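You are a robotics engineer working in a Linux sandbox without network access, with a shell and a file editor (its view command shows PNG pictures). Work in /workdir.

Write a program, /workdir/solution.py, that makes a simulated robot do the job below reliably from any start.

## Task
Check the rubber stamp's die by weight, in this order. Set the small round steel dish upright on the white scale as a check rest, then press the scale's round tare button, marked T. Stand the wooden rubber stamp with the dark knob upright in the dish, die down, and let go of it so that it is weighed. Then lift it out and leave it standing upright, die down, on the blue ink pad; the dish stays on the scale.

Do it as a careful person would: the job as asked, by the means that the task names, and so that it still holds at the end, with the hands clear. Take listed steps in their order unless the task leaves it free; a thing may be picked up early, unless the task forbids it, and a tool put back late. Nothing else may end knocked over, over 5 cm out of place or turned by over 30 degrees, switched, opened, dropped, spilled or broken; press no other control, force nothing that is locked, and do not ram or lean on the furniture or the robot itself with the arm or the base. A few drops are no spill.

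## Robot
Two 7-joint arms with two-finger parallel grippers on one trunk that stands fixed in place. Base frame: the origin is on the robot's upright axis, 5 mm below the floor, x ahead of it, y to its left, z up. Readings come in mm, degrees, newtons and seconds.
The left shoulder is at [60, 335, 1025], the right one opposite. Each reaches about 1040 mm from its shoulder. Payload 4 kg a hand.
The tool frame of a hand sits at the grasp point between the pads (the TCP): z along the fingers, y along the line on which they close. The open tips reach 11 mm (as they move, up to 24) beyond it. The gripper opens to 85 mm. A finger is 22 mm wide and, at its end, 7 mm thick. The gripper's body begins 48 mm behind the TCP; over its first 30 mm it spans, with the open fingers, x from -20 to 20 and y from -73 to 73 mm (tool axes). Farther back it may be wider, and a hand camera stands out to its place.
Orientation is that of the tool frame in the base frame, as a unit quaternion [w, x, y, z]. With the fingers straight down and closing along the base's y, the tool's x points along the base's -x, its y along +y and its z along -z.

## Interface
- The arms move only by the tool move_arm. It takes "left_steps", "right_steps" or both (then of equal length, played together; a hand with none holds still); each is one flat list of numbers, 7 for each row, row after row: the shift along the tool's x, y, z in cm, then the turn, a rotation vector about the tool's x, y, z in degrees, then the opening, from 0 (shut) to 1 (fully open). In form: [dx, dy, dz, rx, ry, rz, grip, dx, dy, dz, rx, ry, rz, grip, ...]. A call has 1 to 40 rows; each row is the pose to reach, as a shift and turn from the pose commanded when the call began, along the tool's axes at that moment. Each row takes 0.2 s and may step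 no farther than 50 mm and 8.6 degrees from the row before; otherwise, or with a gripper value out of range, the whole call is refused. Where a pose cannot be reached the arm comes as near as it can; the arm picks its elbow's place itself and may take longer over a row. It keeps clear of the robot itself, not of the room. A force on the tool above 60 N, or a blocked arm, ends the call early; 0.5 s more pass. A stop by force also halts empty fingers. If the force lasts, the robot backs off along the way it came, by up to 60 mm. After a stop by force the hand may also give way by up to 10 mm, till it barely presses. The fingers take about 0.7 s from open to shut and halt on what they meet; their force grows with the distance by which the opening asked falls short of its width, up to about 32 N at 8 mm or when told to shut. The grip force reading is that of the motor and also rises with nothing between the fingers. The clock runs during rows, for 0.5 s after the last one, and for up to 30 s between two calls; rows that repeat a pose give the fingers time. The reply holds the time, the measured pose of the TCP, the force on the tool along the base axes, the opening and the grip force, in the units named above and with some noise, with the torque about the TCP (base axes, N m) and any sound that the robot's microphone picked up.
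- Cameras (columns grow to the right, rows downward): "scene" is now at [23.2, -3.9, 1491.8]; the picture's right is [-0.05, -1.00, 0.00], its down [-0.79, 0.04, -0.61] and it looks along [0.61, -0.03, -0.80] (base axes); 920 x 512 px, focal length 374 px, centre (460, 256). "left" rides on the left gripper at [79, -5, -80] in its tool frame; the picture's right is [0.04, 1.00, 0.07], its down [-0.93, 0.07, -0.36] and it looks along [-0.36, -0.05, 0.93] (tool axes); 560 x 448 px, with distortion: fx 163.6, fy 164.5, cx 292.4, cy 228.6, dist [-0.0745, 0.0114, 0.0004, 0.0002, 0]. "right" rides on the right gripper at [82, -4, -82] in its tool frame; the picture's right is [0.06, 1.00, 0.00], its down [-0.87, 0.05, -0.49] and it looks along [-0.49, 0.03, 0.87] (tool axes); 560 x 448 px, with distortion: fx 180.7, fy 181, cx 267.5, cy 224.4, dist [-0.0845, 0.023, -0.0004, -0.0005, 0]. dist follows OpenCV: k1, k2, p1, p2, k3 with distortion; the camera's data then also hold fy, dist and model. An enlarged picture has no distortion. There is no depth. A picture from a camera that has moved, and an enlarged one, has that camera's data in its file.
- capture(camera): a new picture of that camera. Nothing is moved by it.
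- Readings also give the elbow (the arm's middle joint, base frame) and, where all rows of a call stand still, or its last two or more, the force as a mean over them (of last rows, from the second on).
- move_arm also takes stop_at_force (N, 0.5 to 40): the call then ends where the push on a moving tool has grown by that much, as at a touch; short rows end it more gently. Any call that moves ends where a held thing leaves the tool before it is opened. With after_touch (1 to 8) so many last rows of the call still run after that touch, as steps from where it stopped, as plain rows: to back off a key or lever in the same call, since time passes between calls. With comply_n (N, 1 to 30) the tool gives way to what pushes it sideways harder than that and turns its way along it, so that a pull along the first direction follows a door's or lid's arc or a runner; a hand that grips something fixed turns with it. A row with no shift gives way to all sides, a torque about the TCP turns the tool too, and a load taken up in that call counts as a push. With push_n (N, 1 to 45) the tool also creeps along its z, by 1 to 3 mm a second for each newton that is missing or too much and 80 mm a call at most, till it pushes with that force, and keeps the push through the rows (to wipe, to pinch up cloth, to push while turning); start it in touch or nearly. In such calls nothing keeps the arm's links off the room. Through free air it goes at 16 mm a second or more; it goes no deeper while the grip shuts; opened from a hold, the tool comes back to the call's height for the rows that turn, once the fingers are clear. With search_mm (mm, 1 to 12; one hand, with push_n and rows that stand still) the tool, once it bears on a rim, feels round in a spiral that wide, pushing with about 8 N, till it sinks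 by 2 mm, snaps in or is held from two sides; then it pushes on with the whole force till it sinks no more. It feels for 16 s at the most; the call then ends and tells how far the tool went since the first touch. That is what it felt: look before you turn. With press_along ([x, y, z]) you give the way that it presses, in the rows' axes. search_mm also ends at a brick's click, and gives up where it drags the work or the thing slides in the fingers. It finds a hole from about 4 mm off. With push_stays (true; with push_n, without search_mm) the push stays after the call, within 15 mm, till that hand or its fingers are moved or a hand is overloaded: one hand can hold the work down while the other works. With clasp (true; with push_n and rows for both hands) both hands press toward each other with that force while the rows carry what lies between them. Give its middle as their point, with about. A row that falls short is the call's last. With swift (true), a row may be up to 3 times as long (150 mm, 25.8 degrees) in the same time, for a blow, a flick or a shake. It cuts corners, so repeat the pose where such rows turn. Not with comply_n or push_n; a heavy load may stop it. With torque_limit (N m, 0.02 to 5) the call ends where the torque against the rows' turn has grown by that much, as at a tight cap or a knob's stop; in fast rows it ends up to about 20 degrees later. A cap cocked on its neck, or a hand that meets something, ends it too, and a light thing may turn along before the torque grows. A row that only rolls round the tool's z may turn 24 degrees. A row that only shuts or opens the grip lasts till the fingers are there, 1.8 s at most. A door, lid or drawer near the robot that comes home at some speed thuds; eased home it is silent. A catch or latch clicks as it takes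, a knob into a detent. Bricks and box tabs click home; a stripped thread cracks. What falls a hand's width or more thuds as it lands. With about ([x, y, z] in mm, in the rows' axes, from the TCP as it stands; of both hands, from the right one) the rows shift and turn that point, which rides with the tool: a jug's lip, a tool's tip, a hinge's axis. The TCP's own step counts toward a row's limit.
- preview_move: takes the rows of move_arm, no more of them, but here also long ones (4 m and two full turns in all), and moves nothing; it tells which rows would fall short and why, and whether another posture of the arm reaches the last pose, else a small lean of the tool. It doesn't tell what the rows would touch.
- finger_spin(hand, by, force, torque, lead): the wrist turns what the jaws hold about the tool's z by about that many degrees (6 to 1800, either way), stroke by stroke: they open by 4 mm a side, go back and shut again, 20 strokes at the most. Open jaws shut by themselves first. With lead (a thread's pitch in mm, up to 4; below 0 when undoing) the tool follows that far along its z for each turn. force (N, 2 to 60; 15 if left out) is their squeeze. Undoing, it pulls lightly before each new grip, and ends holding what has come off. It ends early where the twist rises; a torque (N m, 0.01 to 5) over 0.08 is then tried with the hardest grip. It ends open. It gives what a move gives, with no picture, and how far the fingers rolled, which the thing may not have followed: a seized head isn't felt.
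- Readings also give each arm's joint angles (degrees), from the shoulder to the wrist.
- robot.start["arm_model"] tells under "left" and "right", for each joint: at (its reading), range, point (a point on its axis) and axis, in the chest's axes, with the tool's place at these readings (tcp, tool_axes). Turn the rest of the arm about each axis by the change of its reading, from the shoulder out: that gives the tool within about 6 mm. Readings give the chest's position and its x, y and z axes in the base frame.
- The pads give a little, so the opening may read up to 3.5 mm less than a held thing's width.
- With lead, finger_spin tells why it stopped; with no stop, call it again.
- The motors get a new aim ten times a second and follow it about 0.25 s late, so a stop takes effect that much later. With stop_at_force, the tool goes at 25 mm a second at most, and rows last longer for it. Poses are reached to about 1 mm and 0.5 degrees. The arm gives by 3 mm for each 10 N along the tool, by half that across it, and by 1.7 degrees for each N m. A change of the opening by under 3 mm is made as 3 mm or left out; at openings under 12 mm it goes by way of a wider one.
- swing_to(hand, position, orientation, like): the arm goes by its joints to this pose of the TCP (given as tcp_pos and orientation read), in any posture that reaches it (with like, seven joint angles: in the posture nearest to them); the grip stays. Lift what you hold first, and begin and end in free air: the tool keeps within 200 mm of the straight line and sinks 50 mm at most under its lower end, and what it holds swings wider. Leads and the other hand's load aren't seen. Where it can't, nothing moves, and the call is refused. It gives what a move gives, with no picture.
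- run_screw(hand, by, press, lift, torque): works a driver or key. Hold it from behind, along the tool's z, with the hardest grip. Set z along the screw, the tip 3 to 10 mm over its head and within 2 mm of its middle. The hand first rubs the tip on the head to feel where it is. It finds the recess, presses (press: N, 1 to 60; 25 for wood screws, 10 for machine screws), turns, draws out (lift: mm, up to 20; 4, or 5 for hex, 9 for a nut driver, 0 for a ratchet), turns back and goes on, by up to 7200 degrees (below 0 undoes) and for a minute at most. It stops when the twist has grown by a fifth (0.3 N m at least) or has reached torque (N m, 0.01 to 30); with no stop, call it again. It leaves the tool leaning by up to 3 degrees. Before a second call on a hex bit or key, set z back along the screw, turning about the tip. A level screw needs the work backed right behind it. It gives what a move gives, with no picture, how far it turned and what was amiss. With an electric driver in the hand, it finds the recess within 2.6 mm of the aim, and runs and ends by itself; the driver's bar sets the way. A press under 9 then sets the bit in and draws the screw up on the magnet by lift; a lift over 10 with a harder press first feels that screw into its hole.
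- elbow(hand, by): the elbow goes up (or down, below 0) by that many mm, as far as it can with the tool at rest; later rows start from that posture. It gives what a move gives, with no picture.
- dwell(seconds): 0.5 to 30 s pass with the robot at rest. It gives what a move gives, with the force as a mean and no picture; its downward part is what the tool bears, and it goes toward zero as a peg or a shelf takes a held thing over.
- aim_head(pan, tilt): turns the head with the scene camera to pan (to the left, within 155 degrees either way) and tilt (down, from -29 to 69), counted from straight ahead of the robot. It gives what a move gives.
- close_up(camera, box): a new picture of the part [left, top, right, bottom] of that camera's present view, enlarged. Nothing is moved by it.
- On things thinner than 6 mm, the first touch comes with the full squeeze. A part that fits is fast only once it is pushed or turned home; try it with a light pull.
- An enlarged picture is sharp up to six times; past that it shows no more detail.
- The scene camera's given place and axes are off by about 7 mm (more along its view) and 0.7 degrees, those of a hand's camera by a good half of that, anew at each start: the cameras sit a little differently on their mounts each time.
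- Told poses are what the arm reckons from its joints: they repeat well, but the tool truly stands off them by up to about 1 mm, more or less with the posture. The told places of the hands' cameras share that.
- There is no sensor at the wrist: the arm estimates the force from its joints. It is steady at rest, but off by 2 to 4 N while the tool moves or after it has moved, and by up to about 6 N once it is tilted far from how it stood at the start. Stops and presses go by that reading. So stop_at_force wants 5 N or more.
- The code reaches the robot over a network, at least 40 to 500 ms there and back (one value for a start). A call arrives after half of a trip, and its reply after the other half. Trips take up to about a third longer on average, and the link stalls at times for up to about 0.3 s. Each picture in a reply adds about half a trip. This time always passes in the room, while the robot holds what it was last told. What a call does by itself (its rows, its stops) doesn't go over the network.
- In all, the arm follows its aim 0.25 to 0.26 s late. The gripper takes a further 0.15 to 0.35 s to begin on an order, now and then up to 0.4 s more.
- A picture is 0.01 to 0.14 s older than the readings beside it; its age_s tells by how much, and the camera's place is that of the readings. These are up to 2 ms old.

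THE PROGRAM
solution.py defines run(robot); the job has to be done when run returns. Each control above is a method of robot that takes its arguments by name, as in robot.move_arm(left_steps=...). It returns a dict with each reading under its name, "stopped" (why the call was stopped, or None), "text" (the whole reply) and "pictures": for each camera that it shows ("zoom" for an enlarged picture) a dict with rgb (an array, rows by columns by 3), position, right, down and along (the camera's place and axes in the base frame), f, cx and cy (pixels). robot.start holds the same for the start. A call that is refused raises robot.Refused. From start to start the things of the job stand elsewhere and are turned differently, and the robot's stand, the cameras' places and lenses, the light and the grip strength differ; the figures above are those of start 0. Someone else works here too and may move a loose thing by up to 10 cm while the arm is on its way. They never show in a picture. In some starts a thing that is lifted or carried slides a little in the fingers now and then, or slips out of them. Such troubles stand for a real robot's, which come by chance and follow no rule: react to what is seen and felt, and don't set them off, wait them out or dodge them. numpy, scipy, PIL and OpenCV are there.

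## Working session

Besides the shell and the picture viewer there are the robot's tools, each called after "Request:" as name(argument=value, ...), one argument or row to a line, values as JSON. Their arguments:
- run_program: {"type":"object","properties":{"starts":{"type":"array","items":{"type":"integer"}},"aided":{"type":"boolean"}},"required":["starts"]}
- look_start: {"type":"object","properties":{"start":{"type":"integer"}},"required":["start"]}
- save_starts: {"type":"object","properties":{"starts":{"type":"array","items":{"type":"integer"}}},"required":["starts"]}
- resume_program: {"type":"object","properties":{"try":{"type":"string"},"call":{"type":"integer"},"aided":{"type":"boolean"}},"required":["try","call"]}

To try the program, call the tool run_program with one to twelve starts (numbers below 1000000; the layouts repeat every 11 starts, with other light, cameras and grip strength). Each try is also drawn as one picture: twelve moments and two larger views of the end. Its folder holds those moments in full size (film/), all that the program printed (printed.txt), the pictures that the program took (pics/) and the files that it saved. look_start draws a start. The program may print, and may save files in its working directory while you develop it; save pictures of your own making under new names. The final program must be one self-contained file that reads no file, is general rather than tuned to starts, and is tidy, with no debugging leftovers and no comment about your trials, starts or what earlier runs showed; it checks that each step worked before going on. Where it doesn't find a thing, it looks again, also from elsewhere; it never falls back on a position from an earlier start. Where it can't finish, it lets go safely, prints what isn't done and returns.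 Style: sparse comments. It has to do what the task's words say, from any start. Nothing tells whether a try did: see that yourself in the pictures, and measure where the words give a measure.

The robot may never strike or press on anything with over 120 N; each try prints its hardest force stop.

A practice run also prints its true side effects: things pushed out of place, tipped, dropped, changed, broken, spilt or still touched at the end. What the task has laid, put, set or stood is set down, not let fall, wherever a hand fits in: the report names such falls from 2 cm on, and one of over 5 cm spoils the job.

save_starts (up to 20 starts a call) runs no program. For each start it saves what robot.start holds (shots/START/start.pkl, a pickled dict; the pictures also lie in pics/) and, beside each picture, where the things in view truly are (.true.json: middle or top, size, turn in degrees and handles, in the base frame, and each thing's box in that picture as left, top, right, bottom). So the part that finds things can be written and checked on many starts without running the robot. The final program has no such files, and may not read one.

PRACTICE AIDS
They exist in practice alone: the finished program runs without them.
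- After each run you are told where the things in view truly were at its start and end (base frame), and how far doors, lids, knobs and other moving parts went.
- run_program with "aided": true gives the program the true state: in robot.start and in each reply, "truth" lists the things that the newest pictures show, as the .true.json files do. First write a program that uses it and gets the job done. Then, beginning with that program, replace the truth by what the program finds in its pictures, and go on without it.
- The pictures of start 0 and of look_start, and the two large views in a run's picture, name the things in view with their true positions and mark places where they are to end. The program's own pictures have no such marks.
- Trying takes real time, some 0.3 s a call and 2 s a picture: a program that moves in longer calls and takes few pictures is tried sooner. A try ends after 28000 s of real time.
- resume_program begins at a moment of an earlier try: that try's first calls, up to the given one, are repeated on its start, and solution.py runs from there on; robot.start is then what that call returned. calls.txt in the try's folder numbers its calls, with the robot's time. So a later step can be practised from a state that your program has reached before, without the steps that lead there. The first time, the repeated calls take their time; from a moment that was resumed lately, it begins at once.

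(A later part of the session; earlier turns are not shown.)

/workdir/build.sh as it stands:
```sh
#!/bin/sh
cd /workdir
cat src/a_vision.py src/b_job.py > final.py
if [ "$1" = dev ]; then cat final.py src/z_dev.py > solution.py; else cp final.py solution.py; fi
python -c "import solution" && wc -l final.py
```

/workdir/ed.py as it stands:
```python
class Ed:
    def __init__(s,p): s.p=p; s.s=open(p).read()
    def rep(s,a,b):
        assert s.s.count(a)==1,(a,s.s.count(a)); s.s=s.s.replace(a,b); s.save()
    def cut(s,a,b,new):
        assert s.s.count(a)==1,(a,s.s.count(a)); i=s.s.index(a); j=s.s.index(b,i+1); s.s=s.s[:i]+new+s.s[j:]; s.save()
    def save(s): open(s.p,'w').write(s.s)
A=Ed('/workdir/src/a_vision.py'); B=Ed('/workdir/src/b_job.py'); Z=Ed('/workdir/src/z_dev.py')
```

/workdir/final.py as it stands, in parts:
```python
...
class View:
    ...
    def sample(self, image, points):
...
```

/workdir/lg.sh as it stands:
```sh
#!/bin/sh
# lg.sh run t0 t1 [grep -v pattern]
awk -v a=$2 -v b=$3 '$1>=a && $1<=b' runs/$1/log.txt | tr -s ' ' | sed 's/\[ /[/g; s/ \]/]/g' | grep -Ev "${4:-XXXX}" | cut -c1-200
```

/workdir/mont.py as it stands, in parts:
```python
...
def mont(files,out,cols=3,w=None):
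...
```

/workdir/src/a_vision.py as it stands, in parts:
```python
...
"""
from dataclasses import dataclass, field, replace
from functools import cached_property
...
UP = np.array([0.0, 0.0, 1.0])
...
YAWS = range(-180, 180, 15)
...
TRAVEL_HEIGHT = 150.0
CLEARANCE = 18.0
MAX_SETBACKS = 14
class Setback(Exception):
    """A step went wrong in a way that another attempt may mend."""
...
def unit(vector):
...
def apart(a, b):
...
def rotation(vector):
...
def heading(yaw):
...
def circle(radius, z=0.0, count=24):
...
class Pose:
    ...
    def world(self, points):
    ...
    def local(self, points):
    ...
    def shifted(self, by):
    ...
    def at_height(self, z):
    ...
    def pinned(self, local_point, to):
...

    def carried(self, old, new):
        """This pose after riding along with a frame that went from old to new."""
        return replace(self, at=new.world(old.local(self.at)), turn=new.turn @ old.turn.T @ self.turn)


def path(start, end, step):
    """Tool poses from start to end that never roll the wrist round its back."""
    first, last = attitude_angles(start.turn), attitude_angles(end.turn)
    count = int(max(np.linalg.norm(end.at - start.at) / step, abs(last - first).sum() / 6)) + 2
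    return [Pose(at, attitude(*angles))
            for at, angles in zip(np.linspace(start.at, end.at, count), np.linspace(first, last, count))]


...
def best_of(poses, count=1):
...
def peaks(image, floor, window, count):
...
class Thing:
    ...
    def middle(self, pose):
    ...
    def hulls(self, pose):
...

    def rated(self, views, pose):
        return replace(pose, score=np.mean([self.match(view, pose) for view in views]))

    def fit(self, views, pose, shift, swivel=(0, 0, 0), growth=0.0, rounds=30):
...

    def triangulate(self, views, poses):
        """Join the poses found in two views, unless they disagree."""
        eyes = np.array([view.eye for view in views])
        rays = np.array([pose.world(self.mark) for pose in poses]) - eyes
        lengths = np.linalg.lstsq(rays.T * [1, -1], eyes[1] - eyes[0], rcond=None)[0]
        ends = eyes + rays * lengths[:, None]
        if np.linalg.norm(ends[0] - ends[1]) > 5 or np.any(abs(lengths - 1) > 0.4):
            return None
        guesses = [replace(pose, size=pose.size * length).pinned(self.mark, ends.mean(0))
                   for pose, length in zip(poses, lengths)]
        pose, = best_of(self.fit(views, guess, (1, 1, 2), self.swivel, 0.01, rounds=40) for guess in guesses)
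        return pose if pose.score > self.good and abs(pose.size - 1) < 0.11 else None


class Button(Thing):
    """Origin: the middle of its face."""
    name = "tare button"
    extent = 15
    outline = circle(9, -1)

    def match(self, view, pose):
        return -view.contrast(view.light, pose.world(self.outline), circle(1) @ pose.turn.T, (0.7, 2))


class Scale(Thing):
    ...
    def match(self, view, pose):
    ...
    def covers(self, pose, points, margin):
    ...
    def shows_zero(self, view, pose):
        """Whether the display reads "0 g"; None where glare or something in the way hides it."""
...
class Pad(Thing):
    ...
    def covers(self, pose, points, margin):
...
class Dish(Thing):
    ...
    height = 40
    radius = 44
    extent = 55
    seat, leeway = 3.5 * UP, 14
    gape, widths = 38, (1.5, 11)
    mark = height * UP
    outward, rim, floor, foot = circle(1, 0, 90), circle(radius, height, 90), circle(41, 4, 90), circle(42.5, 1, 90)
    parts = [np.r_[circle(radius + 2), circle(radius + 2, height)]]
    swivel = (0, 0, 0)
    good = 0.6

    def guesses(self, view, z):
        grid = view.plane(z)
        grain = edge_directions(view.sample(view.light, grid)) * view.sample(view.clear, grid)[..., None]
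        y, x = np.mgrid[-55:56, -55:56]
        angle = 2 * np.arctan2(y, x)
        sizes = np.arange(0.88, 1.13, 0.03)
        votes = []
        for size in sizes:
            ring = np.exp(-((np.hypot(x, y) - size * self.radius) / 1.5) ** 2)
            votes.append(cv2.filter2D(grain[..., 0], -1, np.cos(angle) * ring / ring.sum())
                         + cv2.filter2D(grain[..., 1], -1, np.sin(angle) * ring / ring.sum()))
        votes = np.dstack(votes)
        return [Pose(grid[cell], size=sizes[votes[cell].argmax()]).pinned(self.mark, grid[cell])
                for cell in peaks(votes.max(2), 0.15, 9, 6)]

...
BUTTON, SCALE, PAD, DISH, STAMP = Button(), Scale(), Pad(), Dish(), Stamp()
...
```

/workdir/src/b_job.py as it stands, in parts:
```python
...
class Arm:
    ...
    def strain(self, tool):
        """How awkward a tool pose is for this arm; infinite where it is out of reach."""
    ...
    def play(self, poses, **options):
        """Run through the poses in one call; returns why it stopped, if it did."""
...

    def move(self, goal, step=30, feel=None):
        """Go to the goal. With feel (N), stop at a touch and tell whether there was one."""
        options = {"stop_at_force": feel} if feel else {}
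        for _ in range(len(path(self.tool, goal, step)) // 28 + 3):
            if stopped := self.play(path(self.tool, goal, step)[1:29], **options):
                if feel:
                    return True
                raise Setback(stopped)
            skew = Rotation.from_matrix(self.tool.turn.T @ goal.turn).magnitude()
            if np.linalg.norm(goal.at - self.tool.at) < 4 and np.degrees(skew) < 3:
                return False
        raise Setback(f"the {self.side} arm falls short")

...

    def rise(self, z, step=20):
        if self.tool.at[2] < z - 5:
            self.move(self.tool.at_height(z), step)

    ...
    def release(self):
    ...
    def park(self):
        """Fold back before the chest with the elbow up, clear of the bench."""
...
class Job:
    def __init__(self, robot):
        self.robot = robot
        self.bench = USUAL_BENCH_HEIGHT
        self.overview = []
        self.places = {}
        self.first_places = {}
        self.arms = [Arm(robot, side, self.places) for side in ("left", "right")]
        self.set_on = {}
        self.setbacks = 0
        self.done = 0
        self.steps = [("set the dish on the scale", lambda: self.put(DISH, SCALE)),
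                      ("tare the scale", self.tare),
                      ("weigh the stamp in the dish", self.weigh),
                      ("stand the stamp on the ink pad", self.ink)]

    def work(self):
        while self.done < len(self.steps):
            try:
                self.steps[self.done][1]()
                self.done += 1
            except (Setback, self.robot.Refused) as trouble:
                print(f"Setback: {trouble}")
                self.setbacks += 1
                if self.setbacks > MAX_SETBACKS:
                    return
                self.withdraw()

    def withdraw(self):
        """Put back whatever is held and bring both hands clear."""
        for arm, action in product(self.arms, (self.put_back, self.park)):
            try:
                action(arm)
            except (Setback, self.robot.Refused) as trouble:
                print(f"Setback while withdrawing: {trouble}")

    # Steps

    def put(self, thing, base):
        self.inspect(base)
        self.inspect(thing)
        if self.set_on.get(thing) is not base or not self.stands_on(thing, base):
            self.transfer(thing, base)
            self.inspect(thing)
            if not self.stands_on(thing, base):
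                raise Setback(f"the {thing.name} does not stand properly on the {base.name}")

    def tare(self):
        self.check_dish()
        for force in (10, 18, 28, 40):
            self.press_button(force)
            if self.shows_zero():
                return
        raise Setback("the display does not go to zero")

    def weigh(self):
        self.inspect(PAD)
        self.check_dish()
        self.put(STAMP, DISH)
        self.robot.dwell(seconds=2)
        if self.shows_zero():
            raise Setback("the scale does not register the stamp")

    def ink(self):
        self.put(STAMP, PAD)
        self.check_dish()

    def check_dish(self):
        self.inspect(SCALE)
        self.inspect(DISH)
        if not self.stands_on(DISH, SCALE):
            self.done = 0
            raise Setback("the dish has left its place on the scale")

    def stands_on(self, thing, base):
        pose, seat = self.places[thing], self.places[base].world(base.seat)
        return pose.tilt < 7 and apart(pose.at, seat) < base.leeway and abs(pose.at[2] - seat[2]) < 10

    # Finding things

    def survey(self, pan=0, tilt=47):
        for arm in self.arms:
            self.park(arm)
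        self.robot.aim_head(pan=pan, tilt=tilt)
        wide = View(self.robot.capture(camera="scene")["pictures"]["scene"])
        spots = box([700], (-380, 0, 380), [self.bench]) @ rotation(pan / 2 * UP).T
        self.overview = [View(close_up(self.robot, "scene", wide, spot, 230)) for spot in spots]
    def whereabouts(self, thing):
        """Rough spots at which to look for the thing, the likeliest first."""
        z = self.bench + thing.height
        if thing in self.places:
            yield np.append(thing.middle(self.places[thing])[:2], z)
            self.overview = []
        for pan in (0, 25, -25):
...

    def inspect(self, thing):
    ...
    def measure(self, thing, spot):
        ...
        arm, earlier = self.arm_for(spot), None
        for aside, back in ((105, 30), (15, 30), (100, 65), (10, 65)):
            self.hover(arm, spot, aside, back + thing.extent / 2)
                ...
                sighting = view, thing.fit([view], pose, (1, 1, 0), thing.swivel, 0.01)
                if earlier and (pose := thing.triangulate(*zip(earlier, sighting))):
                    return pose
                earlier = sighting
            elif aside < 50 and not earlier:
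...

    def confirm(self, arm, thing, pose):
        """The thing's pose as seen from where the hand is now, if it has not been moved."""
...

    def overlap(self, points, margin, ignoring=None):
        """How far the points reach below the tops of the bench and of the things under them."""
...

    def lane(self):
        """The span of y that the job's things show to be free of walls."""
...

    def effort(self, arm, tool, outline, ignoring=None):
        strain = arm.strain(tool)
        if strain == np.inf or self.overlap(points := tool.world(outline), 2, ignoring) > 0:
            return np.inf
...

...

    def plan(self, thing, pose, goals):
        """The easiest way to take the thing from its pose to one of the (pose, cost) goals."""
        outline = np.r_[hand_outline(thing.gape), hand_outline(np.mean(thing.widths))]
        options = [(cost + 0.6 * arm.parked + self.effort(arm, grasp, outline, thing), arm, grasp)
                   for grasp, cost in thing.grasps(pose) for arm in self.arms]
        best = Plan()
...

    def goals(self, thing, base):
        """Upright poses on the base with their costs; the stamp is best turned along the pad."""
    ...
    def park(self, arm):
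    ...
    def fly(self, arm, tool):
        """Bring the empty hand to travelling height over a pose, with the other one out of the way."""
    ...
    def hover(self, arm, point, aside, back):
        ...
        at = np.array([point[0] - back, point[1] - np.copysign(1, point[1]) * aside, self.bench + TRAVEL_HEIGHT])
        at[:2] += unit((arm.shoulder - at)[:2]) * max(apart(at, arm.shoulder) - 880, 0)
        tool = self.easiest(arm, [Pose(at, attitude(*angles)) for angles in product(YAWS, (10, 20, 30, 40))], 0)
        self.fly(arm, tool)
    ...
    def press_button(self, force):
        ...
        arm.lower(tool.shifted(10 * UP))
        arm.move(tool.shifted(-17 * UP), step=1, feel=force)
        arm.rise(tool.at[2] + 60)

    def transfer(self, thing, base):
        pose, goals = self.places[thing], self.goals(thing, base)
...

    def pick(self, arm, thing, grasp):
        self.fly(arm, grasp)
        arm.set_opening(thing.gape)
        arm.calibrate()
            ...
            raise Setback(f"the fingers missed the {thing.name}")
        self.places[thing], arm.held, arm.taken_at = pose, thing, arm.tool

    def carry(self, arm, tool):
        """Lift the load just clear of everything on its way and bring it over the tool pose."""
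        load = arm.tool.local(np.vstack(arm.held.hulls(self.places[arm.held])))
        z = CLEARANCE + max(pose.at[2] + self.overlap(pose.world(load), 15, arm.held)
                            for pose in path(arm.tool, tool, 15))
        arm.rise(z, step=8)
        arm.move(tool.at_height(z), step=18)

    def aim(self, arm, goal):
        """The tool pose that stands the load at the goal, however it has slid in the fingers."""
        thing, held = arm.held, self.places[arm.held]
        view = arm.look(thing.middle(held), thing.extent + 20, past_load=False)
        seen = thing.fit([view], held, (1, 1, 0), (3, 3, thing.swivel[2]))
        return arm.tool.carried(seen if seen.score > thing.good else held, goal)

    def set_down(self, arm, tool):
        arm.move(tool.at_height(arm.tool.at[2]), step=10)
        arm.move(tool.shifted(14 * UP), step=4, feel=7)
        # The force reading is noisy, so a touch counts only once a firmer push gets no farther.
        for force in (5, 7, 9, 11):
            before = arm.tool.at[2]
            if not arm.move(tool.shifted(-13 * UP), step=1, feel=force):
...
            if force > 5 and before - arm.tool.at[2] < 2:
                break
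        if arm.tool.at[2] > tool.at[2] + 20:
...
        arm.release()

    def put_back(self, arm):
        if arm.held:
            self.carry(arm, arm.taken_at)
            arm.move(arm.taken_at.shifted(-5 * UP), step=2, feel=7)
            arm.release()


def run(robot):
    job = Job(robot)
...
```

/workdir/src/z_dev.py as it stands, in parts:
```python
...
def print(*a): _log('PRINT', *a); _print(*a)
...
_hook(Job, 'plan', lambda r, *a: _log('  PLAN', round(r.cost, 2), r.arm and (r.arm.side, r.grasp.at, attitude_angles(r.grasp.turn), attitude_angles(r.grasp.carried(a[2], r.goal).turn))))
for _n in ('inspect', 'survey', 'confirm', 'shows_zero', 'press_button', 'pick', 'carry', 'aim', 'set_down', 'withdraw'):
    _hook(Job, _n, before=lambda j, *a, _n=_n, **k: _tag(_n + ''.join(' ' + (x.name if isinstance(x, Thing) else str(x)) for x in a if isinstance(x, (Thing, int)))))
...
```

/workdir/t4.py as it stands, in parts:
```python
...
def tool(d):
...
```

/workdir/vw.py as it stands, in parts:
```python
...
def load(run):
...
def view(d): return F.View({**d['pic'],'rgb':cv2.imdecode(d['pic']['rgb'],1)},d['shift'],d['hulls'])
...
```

```bash
cd /workdir && cat > t13.py <<'EOF'
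from vw import *
from final import *
ims=[]
for s in (22,12,24,14,26,16,17,29,19,20,21):
    D=load(f'runs/008_start{s}'); v=view(D[2])
    for z in (5,750):
        x,y=np.meshgrid(np.arange(1000,0,-4.),np.arange(1000,-200,-4.),indexing='ij')
        im=v.sample(v.rgb,np.dstack([x,y,0*x+z]))[:,:,::-1]; im=np.uint8(255*(im/255.)**.6).copy()
        for yy in (400,500,600,700): cv2.line(im,((1000-yy)//4,0),((1000-yy)//4,250),(0,255,0) if yy==500 else (0,120,0),1)
        cv2.line(im,(0,175),(300,175),(0,120,0),1); cv2.putText(im,f'L{s%11} z{z}',(3,12),0,.45,(0,255,255),1); ims.append(im)
mont(ims,'v/a.png',6,260)
EOF
python t13.py; ./lg.sh 008_start16 545 554
```

```text
 549.6 mo l 14 [615.1 23.2 896.6] [-30 30 0] o 85.2 J [25 35 -6 95 8 20 -6] E [282 233 1369] 
 549.6 find #116 z819 stamp [670.5 131.8 782.3] y-26 t46 s0.998 q0.60 | y-26.0 t91 err [2.5 7.8 20.3]
 549.6 fit #117 stamp [668.6 131.9 782.3] y-28 t45 s0.985 q0.62 | y-26.0 t91 err [0.6 7.9 20.3]
 553.4 mo l 4 [618.2 119.8 896.1] [-15 30 0] o 85.2 J [25 31 3 104 7 15 -13] E [260 244 1385] 
 553.4 find #118 z819 stamp [667.4 124.4 768.9] y-25 t91 s0.979 q0.78 | y-26.0 t91 err [-0.6 0.4 6.9]
 553.4 fit #119 stamp [667.4 124.4 768.8] y-26 t90 s0.977 q0.83 | y-26.0 t91 err [-0.6 0.4 6.8]
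 553.4 TRI [117, 119] stamp [666.2 123.1 774.2] y-27 t78 s0.954 q0.63 | y-26.0 t91 err [-1.8 -0.9 12.2]
 553.4 PLAN 5.24 ('left', array([655.1, 101.5, 784.]), array([-117.2, -10. , 0.]), array([34.9, 68.3, 0.]))
 553.4 pick stamp
```

View /workdir/v/a.png

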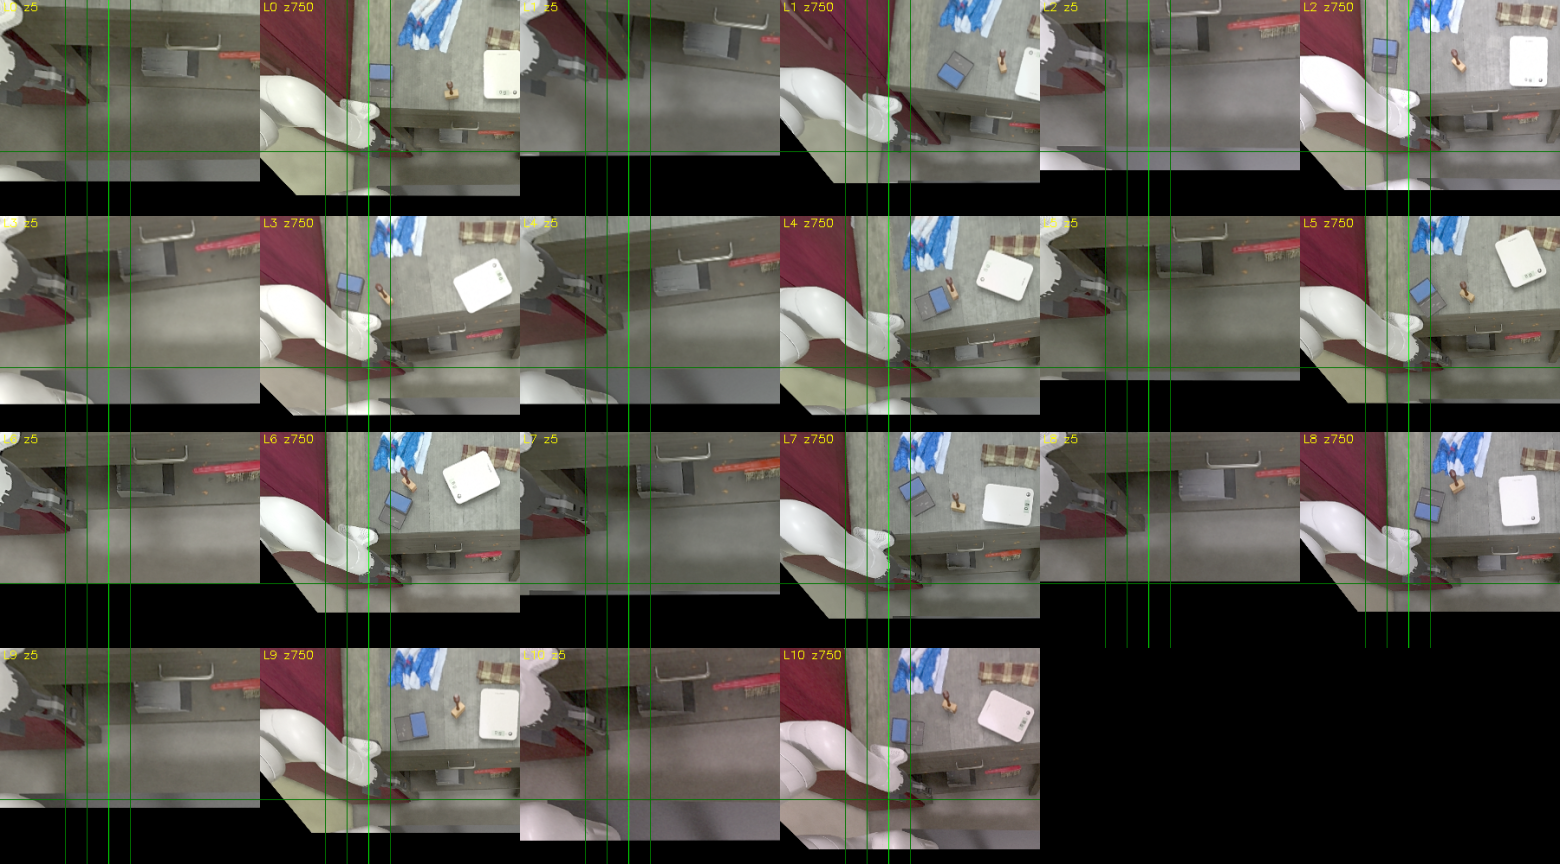

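```bash
cd /workdir && python - <<'EOF'
from ed import *
A.rep("from dataclasses import","from contextlib import contextmanager\nfrom dataclasses import")
A.rep("CLEARANCE = 18.0","CLEARANCE = 15.0")
A.rep('''    def carried(self''','''    def levelled(self, local_point):
        """This pose set upright about a point, if it leans no more than a fit may err."""
        upright = replace(self, turn=rotation(self.yaw * UP)).pinned(local_point, self.world(local_point))
        return upright if self.tilt < 5 else self

    def carried(self''')
A.rep("abs(last - first).sum() / 6)) + 2","abs(last - first).sum() / 4)) + 2")
A.cut("    def triangulate(","\n\nclass Button",'''    def triangulate(self, views, poses):
        """Slide the poses found in single views along their rays until one fits all views as well."""
        guess, = best_of(self.rated(views, Pose(view.eye + (pose.at - view.eye) * size / pose.size, pose.turn, size))
                         for view, pose in zip(views, poses) for size in np.arange(0.86, 1.15, 0.01))
        pose = self.fit(views, guess, (1, 1, 2), self.swivel, 0.01, rounds=40)
        agreed = all(self.match(view, pose) > single.score - 0.17 for view, single in zip(views, poses))
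        return pose if agreed and pose.score > self.good and abs(pose.size - 1) < 0.11 else None
''')
A.rep("    swivel = (0, 0, 0)\n    good = 0.6","    swivel = (3, 3, 0)\n    good = 0.55")
A.cut("        return [Pose(grid[cell], size","    def match(",'''        tips = [lean * heading(yaw) for lean, yaw in product((9, 17, 25), range(0, 360, 30))]
        for cell in peaks(votes.max(2), 0.15, 9, 6):
            level = Pose(grid[cell], size=sizes[votes[cell].argmax()]).pinned(self.mark, grid[cell])
            tipped = (replace(level, turn=rotation(tip)).pinned(self.mark, grid[cell]) for tip in tips)
            yield level
            yield from best_of(self.rated([view], pose) for pose in tipped)

''')
B.cut("    def move(self","    def rise(",'''    def follow(self, poses):
        for first in range(0, len(poses), 40):
            part = poses[first:first + 40]
            if stopped := self.play(part):
                raise Setback(stopped)
            if np.linalg.norm(part[-1].at - self.tool.at) > 15:
                raise Setback(f"the {self.side} arm falls short")

    def move(self, goal, step=30):
        self.follow(path(self.tool, goal, step)[1:])

    def feel(self, goal, force, step):
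        """Go toward the goal until something pushes back with that force; tells whether it did."""
        step = max(step, np.linalg.norm(goal.at - self.tool.at) / 39)
        return bool(self.play(path(self.tool, goal, step)[1:], stop_at_force=force))

    def lower(self, goal):
        if self.feel(goal, 9, step=5) or np.linalg.norm(goal.at - self.tool.at) > 6:
            raise Setback(f"something is in the way of the {self.side} hand")

    def touch_down(self, tool):
        """Lower the load to about that tool pose; tells whether something bears it."""
        if self.tool.at[2] > tool.at[2] + 20:
            self.feel(tool.shifted(14 * UP), 7, step=4)
        # The force reading is noisy, so a touch counts only once a firmer push gets no farther.
        for force in (5, 6, 8, 10):
            before = self.tool.at[2]
            if not self.feel(tool.shifted(-15 * UP), force, step=1):
                return False
            if force > 5 and before - self.tool.at[2] < 2:
                break
        return True

''')
B.cut("    def work(self)","    # Steps",'''    def work(self):
        while self.done < len(self.steps) and self.setbacks < MAX_SETBACKS:
            with self.attempt():
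                self.steps[self.done][1]()
                self.done += 1
            for arm in self.arms:
                self.put_back(arm)

    def withdraw(self):
        for arm in self.arms:
            self.put_back(arm)
            with self.attempt():
                self.park(arm)

    @contextmanager
    def attempt(self):
        try:
            yield
        except (Setback, self.robot.Refused) as trouble:
            print(f"Setback: {trouble}")
            self.setbacks += 1

''')
B.cut("    def put(self","    # Finding things",'''    def put(self, thing, base):
        self.inspect(base)
        self.inspect(thing)
        if self.set_on.get(thing) is base and self.stands_on(thing, base):
            return
        if thing is STAMP:
            self.stand_up(base)
        self.transfer(thing, self.goals(thing, base), base)
        if not self.stands_on(thing, base):
            raise Setback(f"the {thing.name} does not stand properly on the {base.name}")

    def tare(self):
        self.require_dish(SCALE.leeway)
        for force in (10, 18, 28, 40):
            self.press_button(force)
            if self.shows_zero():
                return
        raise Setback("the display does not show zero")

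    def weigh(self):
        if PAD not in self.places:
            self.inspect(PAD)
        self.require_dish(SCALE.room)
        self.put(STAMP, DISH)
        self.robot.dwell(seconds=2)
        if self.shows_zero():
            raise Setback("the scale does not register the stamp")

    def ink(self):
        self.put(STAMP, PAD)
        if not self.dish_is_on_scale(SCALE.room):
            self.put(DISH, SCALE)

    def dish_is_on_scale(self, leeway):
        self.inspect(SCALE)
        self.inspect(DISH)
        return self.stands_on(DISH, SCALE, leeway)

    def require_dish(self, leeway):
        if not self.dish_is_on_scale(leeway):
            self.done = 0
            raise Setback("the dish has left its place on the scale")

    def stands_on(self, thing, base, leeway=None):
        pose, seat = self.places[thing], self.places[base].world(base.seat)
        return pose.tilt < 7 and apart(pose.at, seat) < (leeway or base.leeway) and abs(pose.at[2] - seat[2]) < 10

    def stand_up(self, base):
        """Stand a toppled stamp on the bench, first turning it where no hand could right it as it lies."""
        for _ in range(3):
            pose = self.places[STAMP]
            if pose.tilt < 20:
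                return
            spot = self.free_spot()
            upright = [(Pose(spot, rotation(yaw * UP), pose.size), 0) for yaw in YAWS]
            turned = [STAMP.laid(replace(pose, turn=rotation(yaw * UP) @ pose.turn), spot) for yaw in YAWS[::2]]
            self.transfer(STAMP, upright + [(laid, self.plan(STAMP, laid, upright).cost + 2) for laid in turned])
            self.inspect(base)
        raise Setback("the stamp keeps toppling")

''')
A.rep('''    def rated(self''','''    def laid(self, pose, spot):
        """The pose shifted so that the thing rests over the spot."""
        lowest = np.vstack(self.hulls(pose))[:, 2].min()
        return pose.shifted(spot - np.append(self.middle(pose)[:2], lowest))

    def rated(self''')
B.rep("            yield np.append(thing.middle(self.places[thing])[:2], z)","            yield np.append(thing.middle(self.places[thing])[:2], z)")
B.rep('''                if earlier and (pose := thing.triangulate(*zip(earlier, sighting))):
                    return pose
''','''                if earlier and apart(earlier[0].eye, view.eye) > 60:
                    if pose := thing.triangulate(*zip(earlier, sighting)):
                        return pose.levelled(thing.mark)
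''')
B.rep("((105, 30), (15, 30), (100, 65), (10, 65))","((105, 30), (15, 30), (100, 65), (10, 65), (95, 0))")
B.rep("        at[:2] += unit((arm.shoulder - at)[:2]) * max(apart(at, arm.shoulder) - 880, 0)\n","        at[:2] = arm.shoulder[:2] + unit((at - arm.shoulder)[:2]) * np.clip(apart(at, arm.shoulder), 380, 880)\n")
B.cut("    def overlap(","    def lane(",'''    def tops(self, points, margin, ignoring=None):
        """The height of the bench, or of the things on it, under each point."""
        tops = np.full(len(points), self.bench)
        for thing in (SCALE, PAD, DISH):
            if thing is not ignoring and thing in self.places:
                pose = self.places[thing]
                tops = np.maximum(tops, thing.covers(pose, points, margin) * pose.world(thing.mark)[2])
        return tops

    def free_spot(self):
        """Bare bench between the scale and the place where the stamp first stood."""
        first, scale = (self.first_places[STAMP].at_height(self.bench).at, self.places[SCALE].at_height(self.bench).at)
        spots = [first + step * unit(scale - first) for step in (40, 25, 60, 10, 80, 0, 110)]
        return min(spots, key=lambda spot: self.tops(spot + circle(35), 20).mean())

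''')
B.rep('''        strain = arm.strain(tool)
        if strain == np.inf or self.overlap(points := tool.world(outline), 2, ignoring) > 0:''','''        strain, points = arm.strain(tool), tool.world(outline)
        if strain == np.inf or np.any(points[:, 2] < self.tops(points, 2, ignoring)):''')
B.rep('''        options = [(cost + 0.6 * arm.parked + self.effort(arm, grasp, outline, thing), arm, grasp)
                   for''','''        options = [(cost + self.distrust(grasp) + 0.6 * arm.parked + self.effort(arm, grasp, outline, thing), arm, grasp)
                   for''')
B.rep('''    def plan(self''','''    def distrust(self, grasp):
        return 2 * sum(apart(grasp.at, failed.at) < 12 and np.allclose(grasp.turn, failed.turn, atol=0.22)
                       for failed in self.failed_grasps)

    def plan(self''')
B.rep("        self.setbacks = 0\n","        self.failed_grasps = []\n        self.setbacks = 0\n")
B.rep("        arm.move(tool.shifted(-17 * UP), step=1, feel=force)\n","        arm.feel(tool.shifted(-(8 + 0.4 * force) * UP), force, step=1)\n")
B.cut("    def transfer(","    def pick(",'''    def transfer(self, thing, goals, base=None):
        pose = self.places[thing]
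        plan = self.plan(thing, pose, goals)
        arm, goal = plan.arm, plan.goal
        if arm is None:
            raise Setback(f"no hand can take the {thing.name} as it lies")
        self.pick(arm, thing, plan.grasp)
        self.carry(arm, plan.grasp.carried(pose, goal))
        if base:
            goal = goal.carried(self.places[base], self.confirm(arm, base, self.places[base]))
        self.set_down(arm, self.aim(arm, goal))
        self.set_on[thing] = base
        self.inspect(thing)

''')
B.rep('''        self.fly(arm, grasp)
''','''        self.failed_grasps.append(grasp)
        self.fly(arm, grasp)
''')
B.rep('''        self.places[thing], arm.held''','''        self.failed_grasps.clear()
        self.places[thing], arm.held''')
B.cut("    def carry(","    def aim(",'''    def carry(self, arm, tool):
        """Bring the load over the tool pose, low but clear of everything on its way."""
        load = arm.tool.local(np.vstack(arm.held.hulls(self.places[arm.held])))
        poses, heights = path(arm.tool, tool, 12), []
        for pose in poses:
            points = pose.world(load)
            tops = np.maximum(self.tops(points, 25, arm.held), self.bench + PAD.height)
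            heights.append(pose.at[2] + (tops - points[:, 2]).max() + CLEARANCE)
        rows = np.arange(len(poses))
        heights = (heights - 10 * abs(rows[:, None] - rows)).max(1)
        arm.rise(heights[0], step=8)
        arm.follow([pose.at_height(z) for pose, z in zip(poses, heights)])

''')
B.rep("seen if seen.score > thing.good else held, goal)","seen.levelled((0, 0, 0)) if seen.score > thing.good else held, goal)")
B.cut("    def set_down(","def run(robot)",'''    def set_down(self, arm, tool):
        arm.move(tool.at_height(arm.tool.at[2]), step=10)
        if not arm.touch_down(tool):
            raise Setback(f"nothing bears the {arm.held.name}")
        if arm.tool.at[2] > tool.at[2] + 22:
            raise Setback(f"something is in the way of the {arm.held.name}")
        arm.release()

    def put_back(self, arm):
        """Set a load down where it was taken or, failing that, where it is."""
        if arm.held:
            with self.attempt():
                self.carry(arm, arm.taken_at)
        if arm.held:
            with self.attempt():
                lowest = np.vstack(arm.held.hulls(self.places[arm.held]))[:, 2].min()
                arm.touch_down(arm.tool.shifted((self.bench - lowest) * UP))
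                arm.release()


''')
Z.rep("'set_down', 'withdraw')","'set_down', 'withdraw', 'stand_up')")
EOF
./build.sh dev
```

```text
1052 final.py
```

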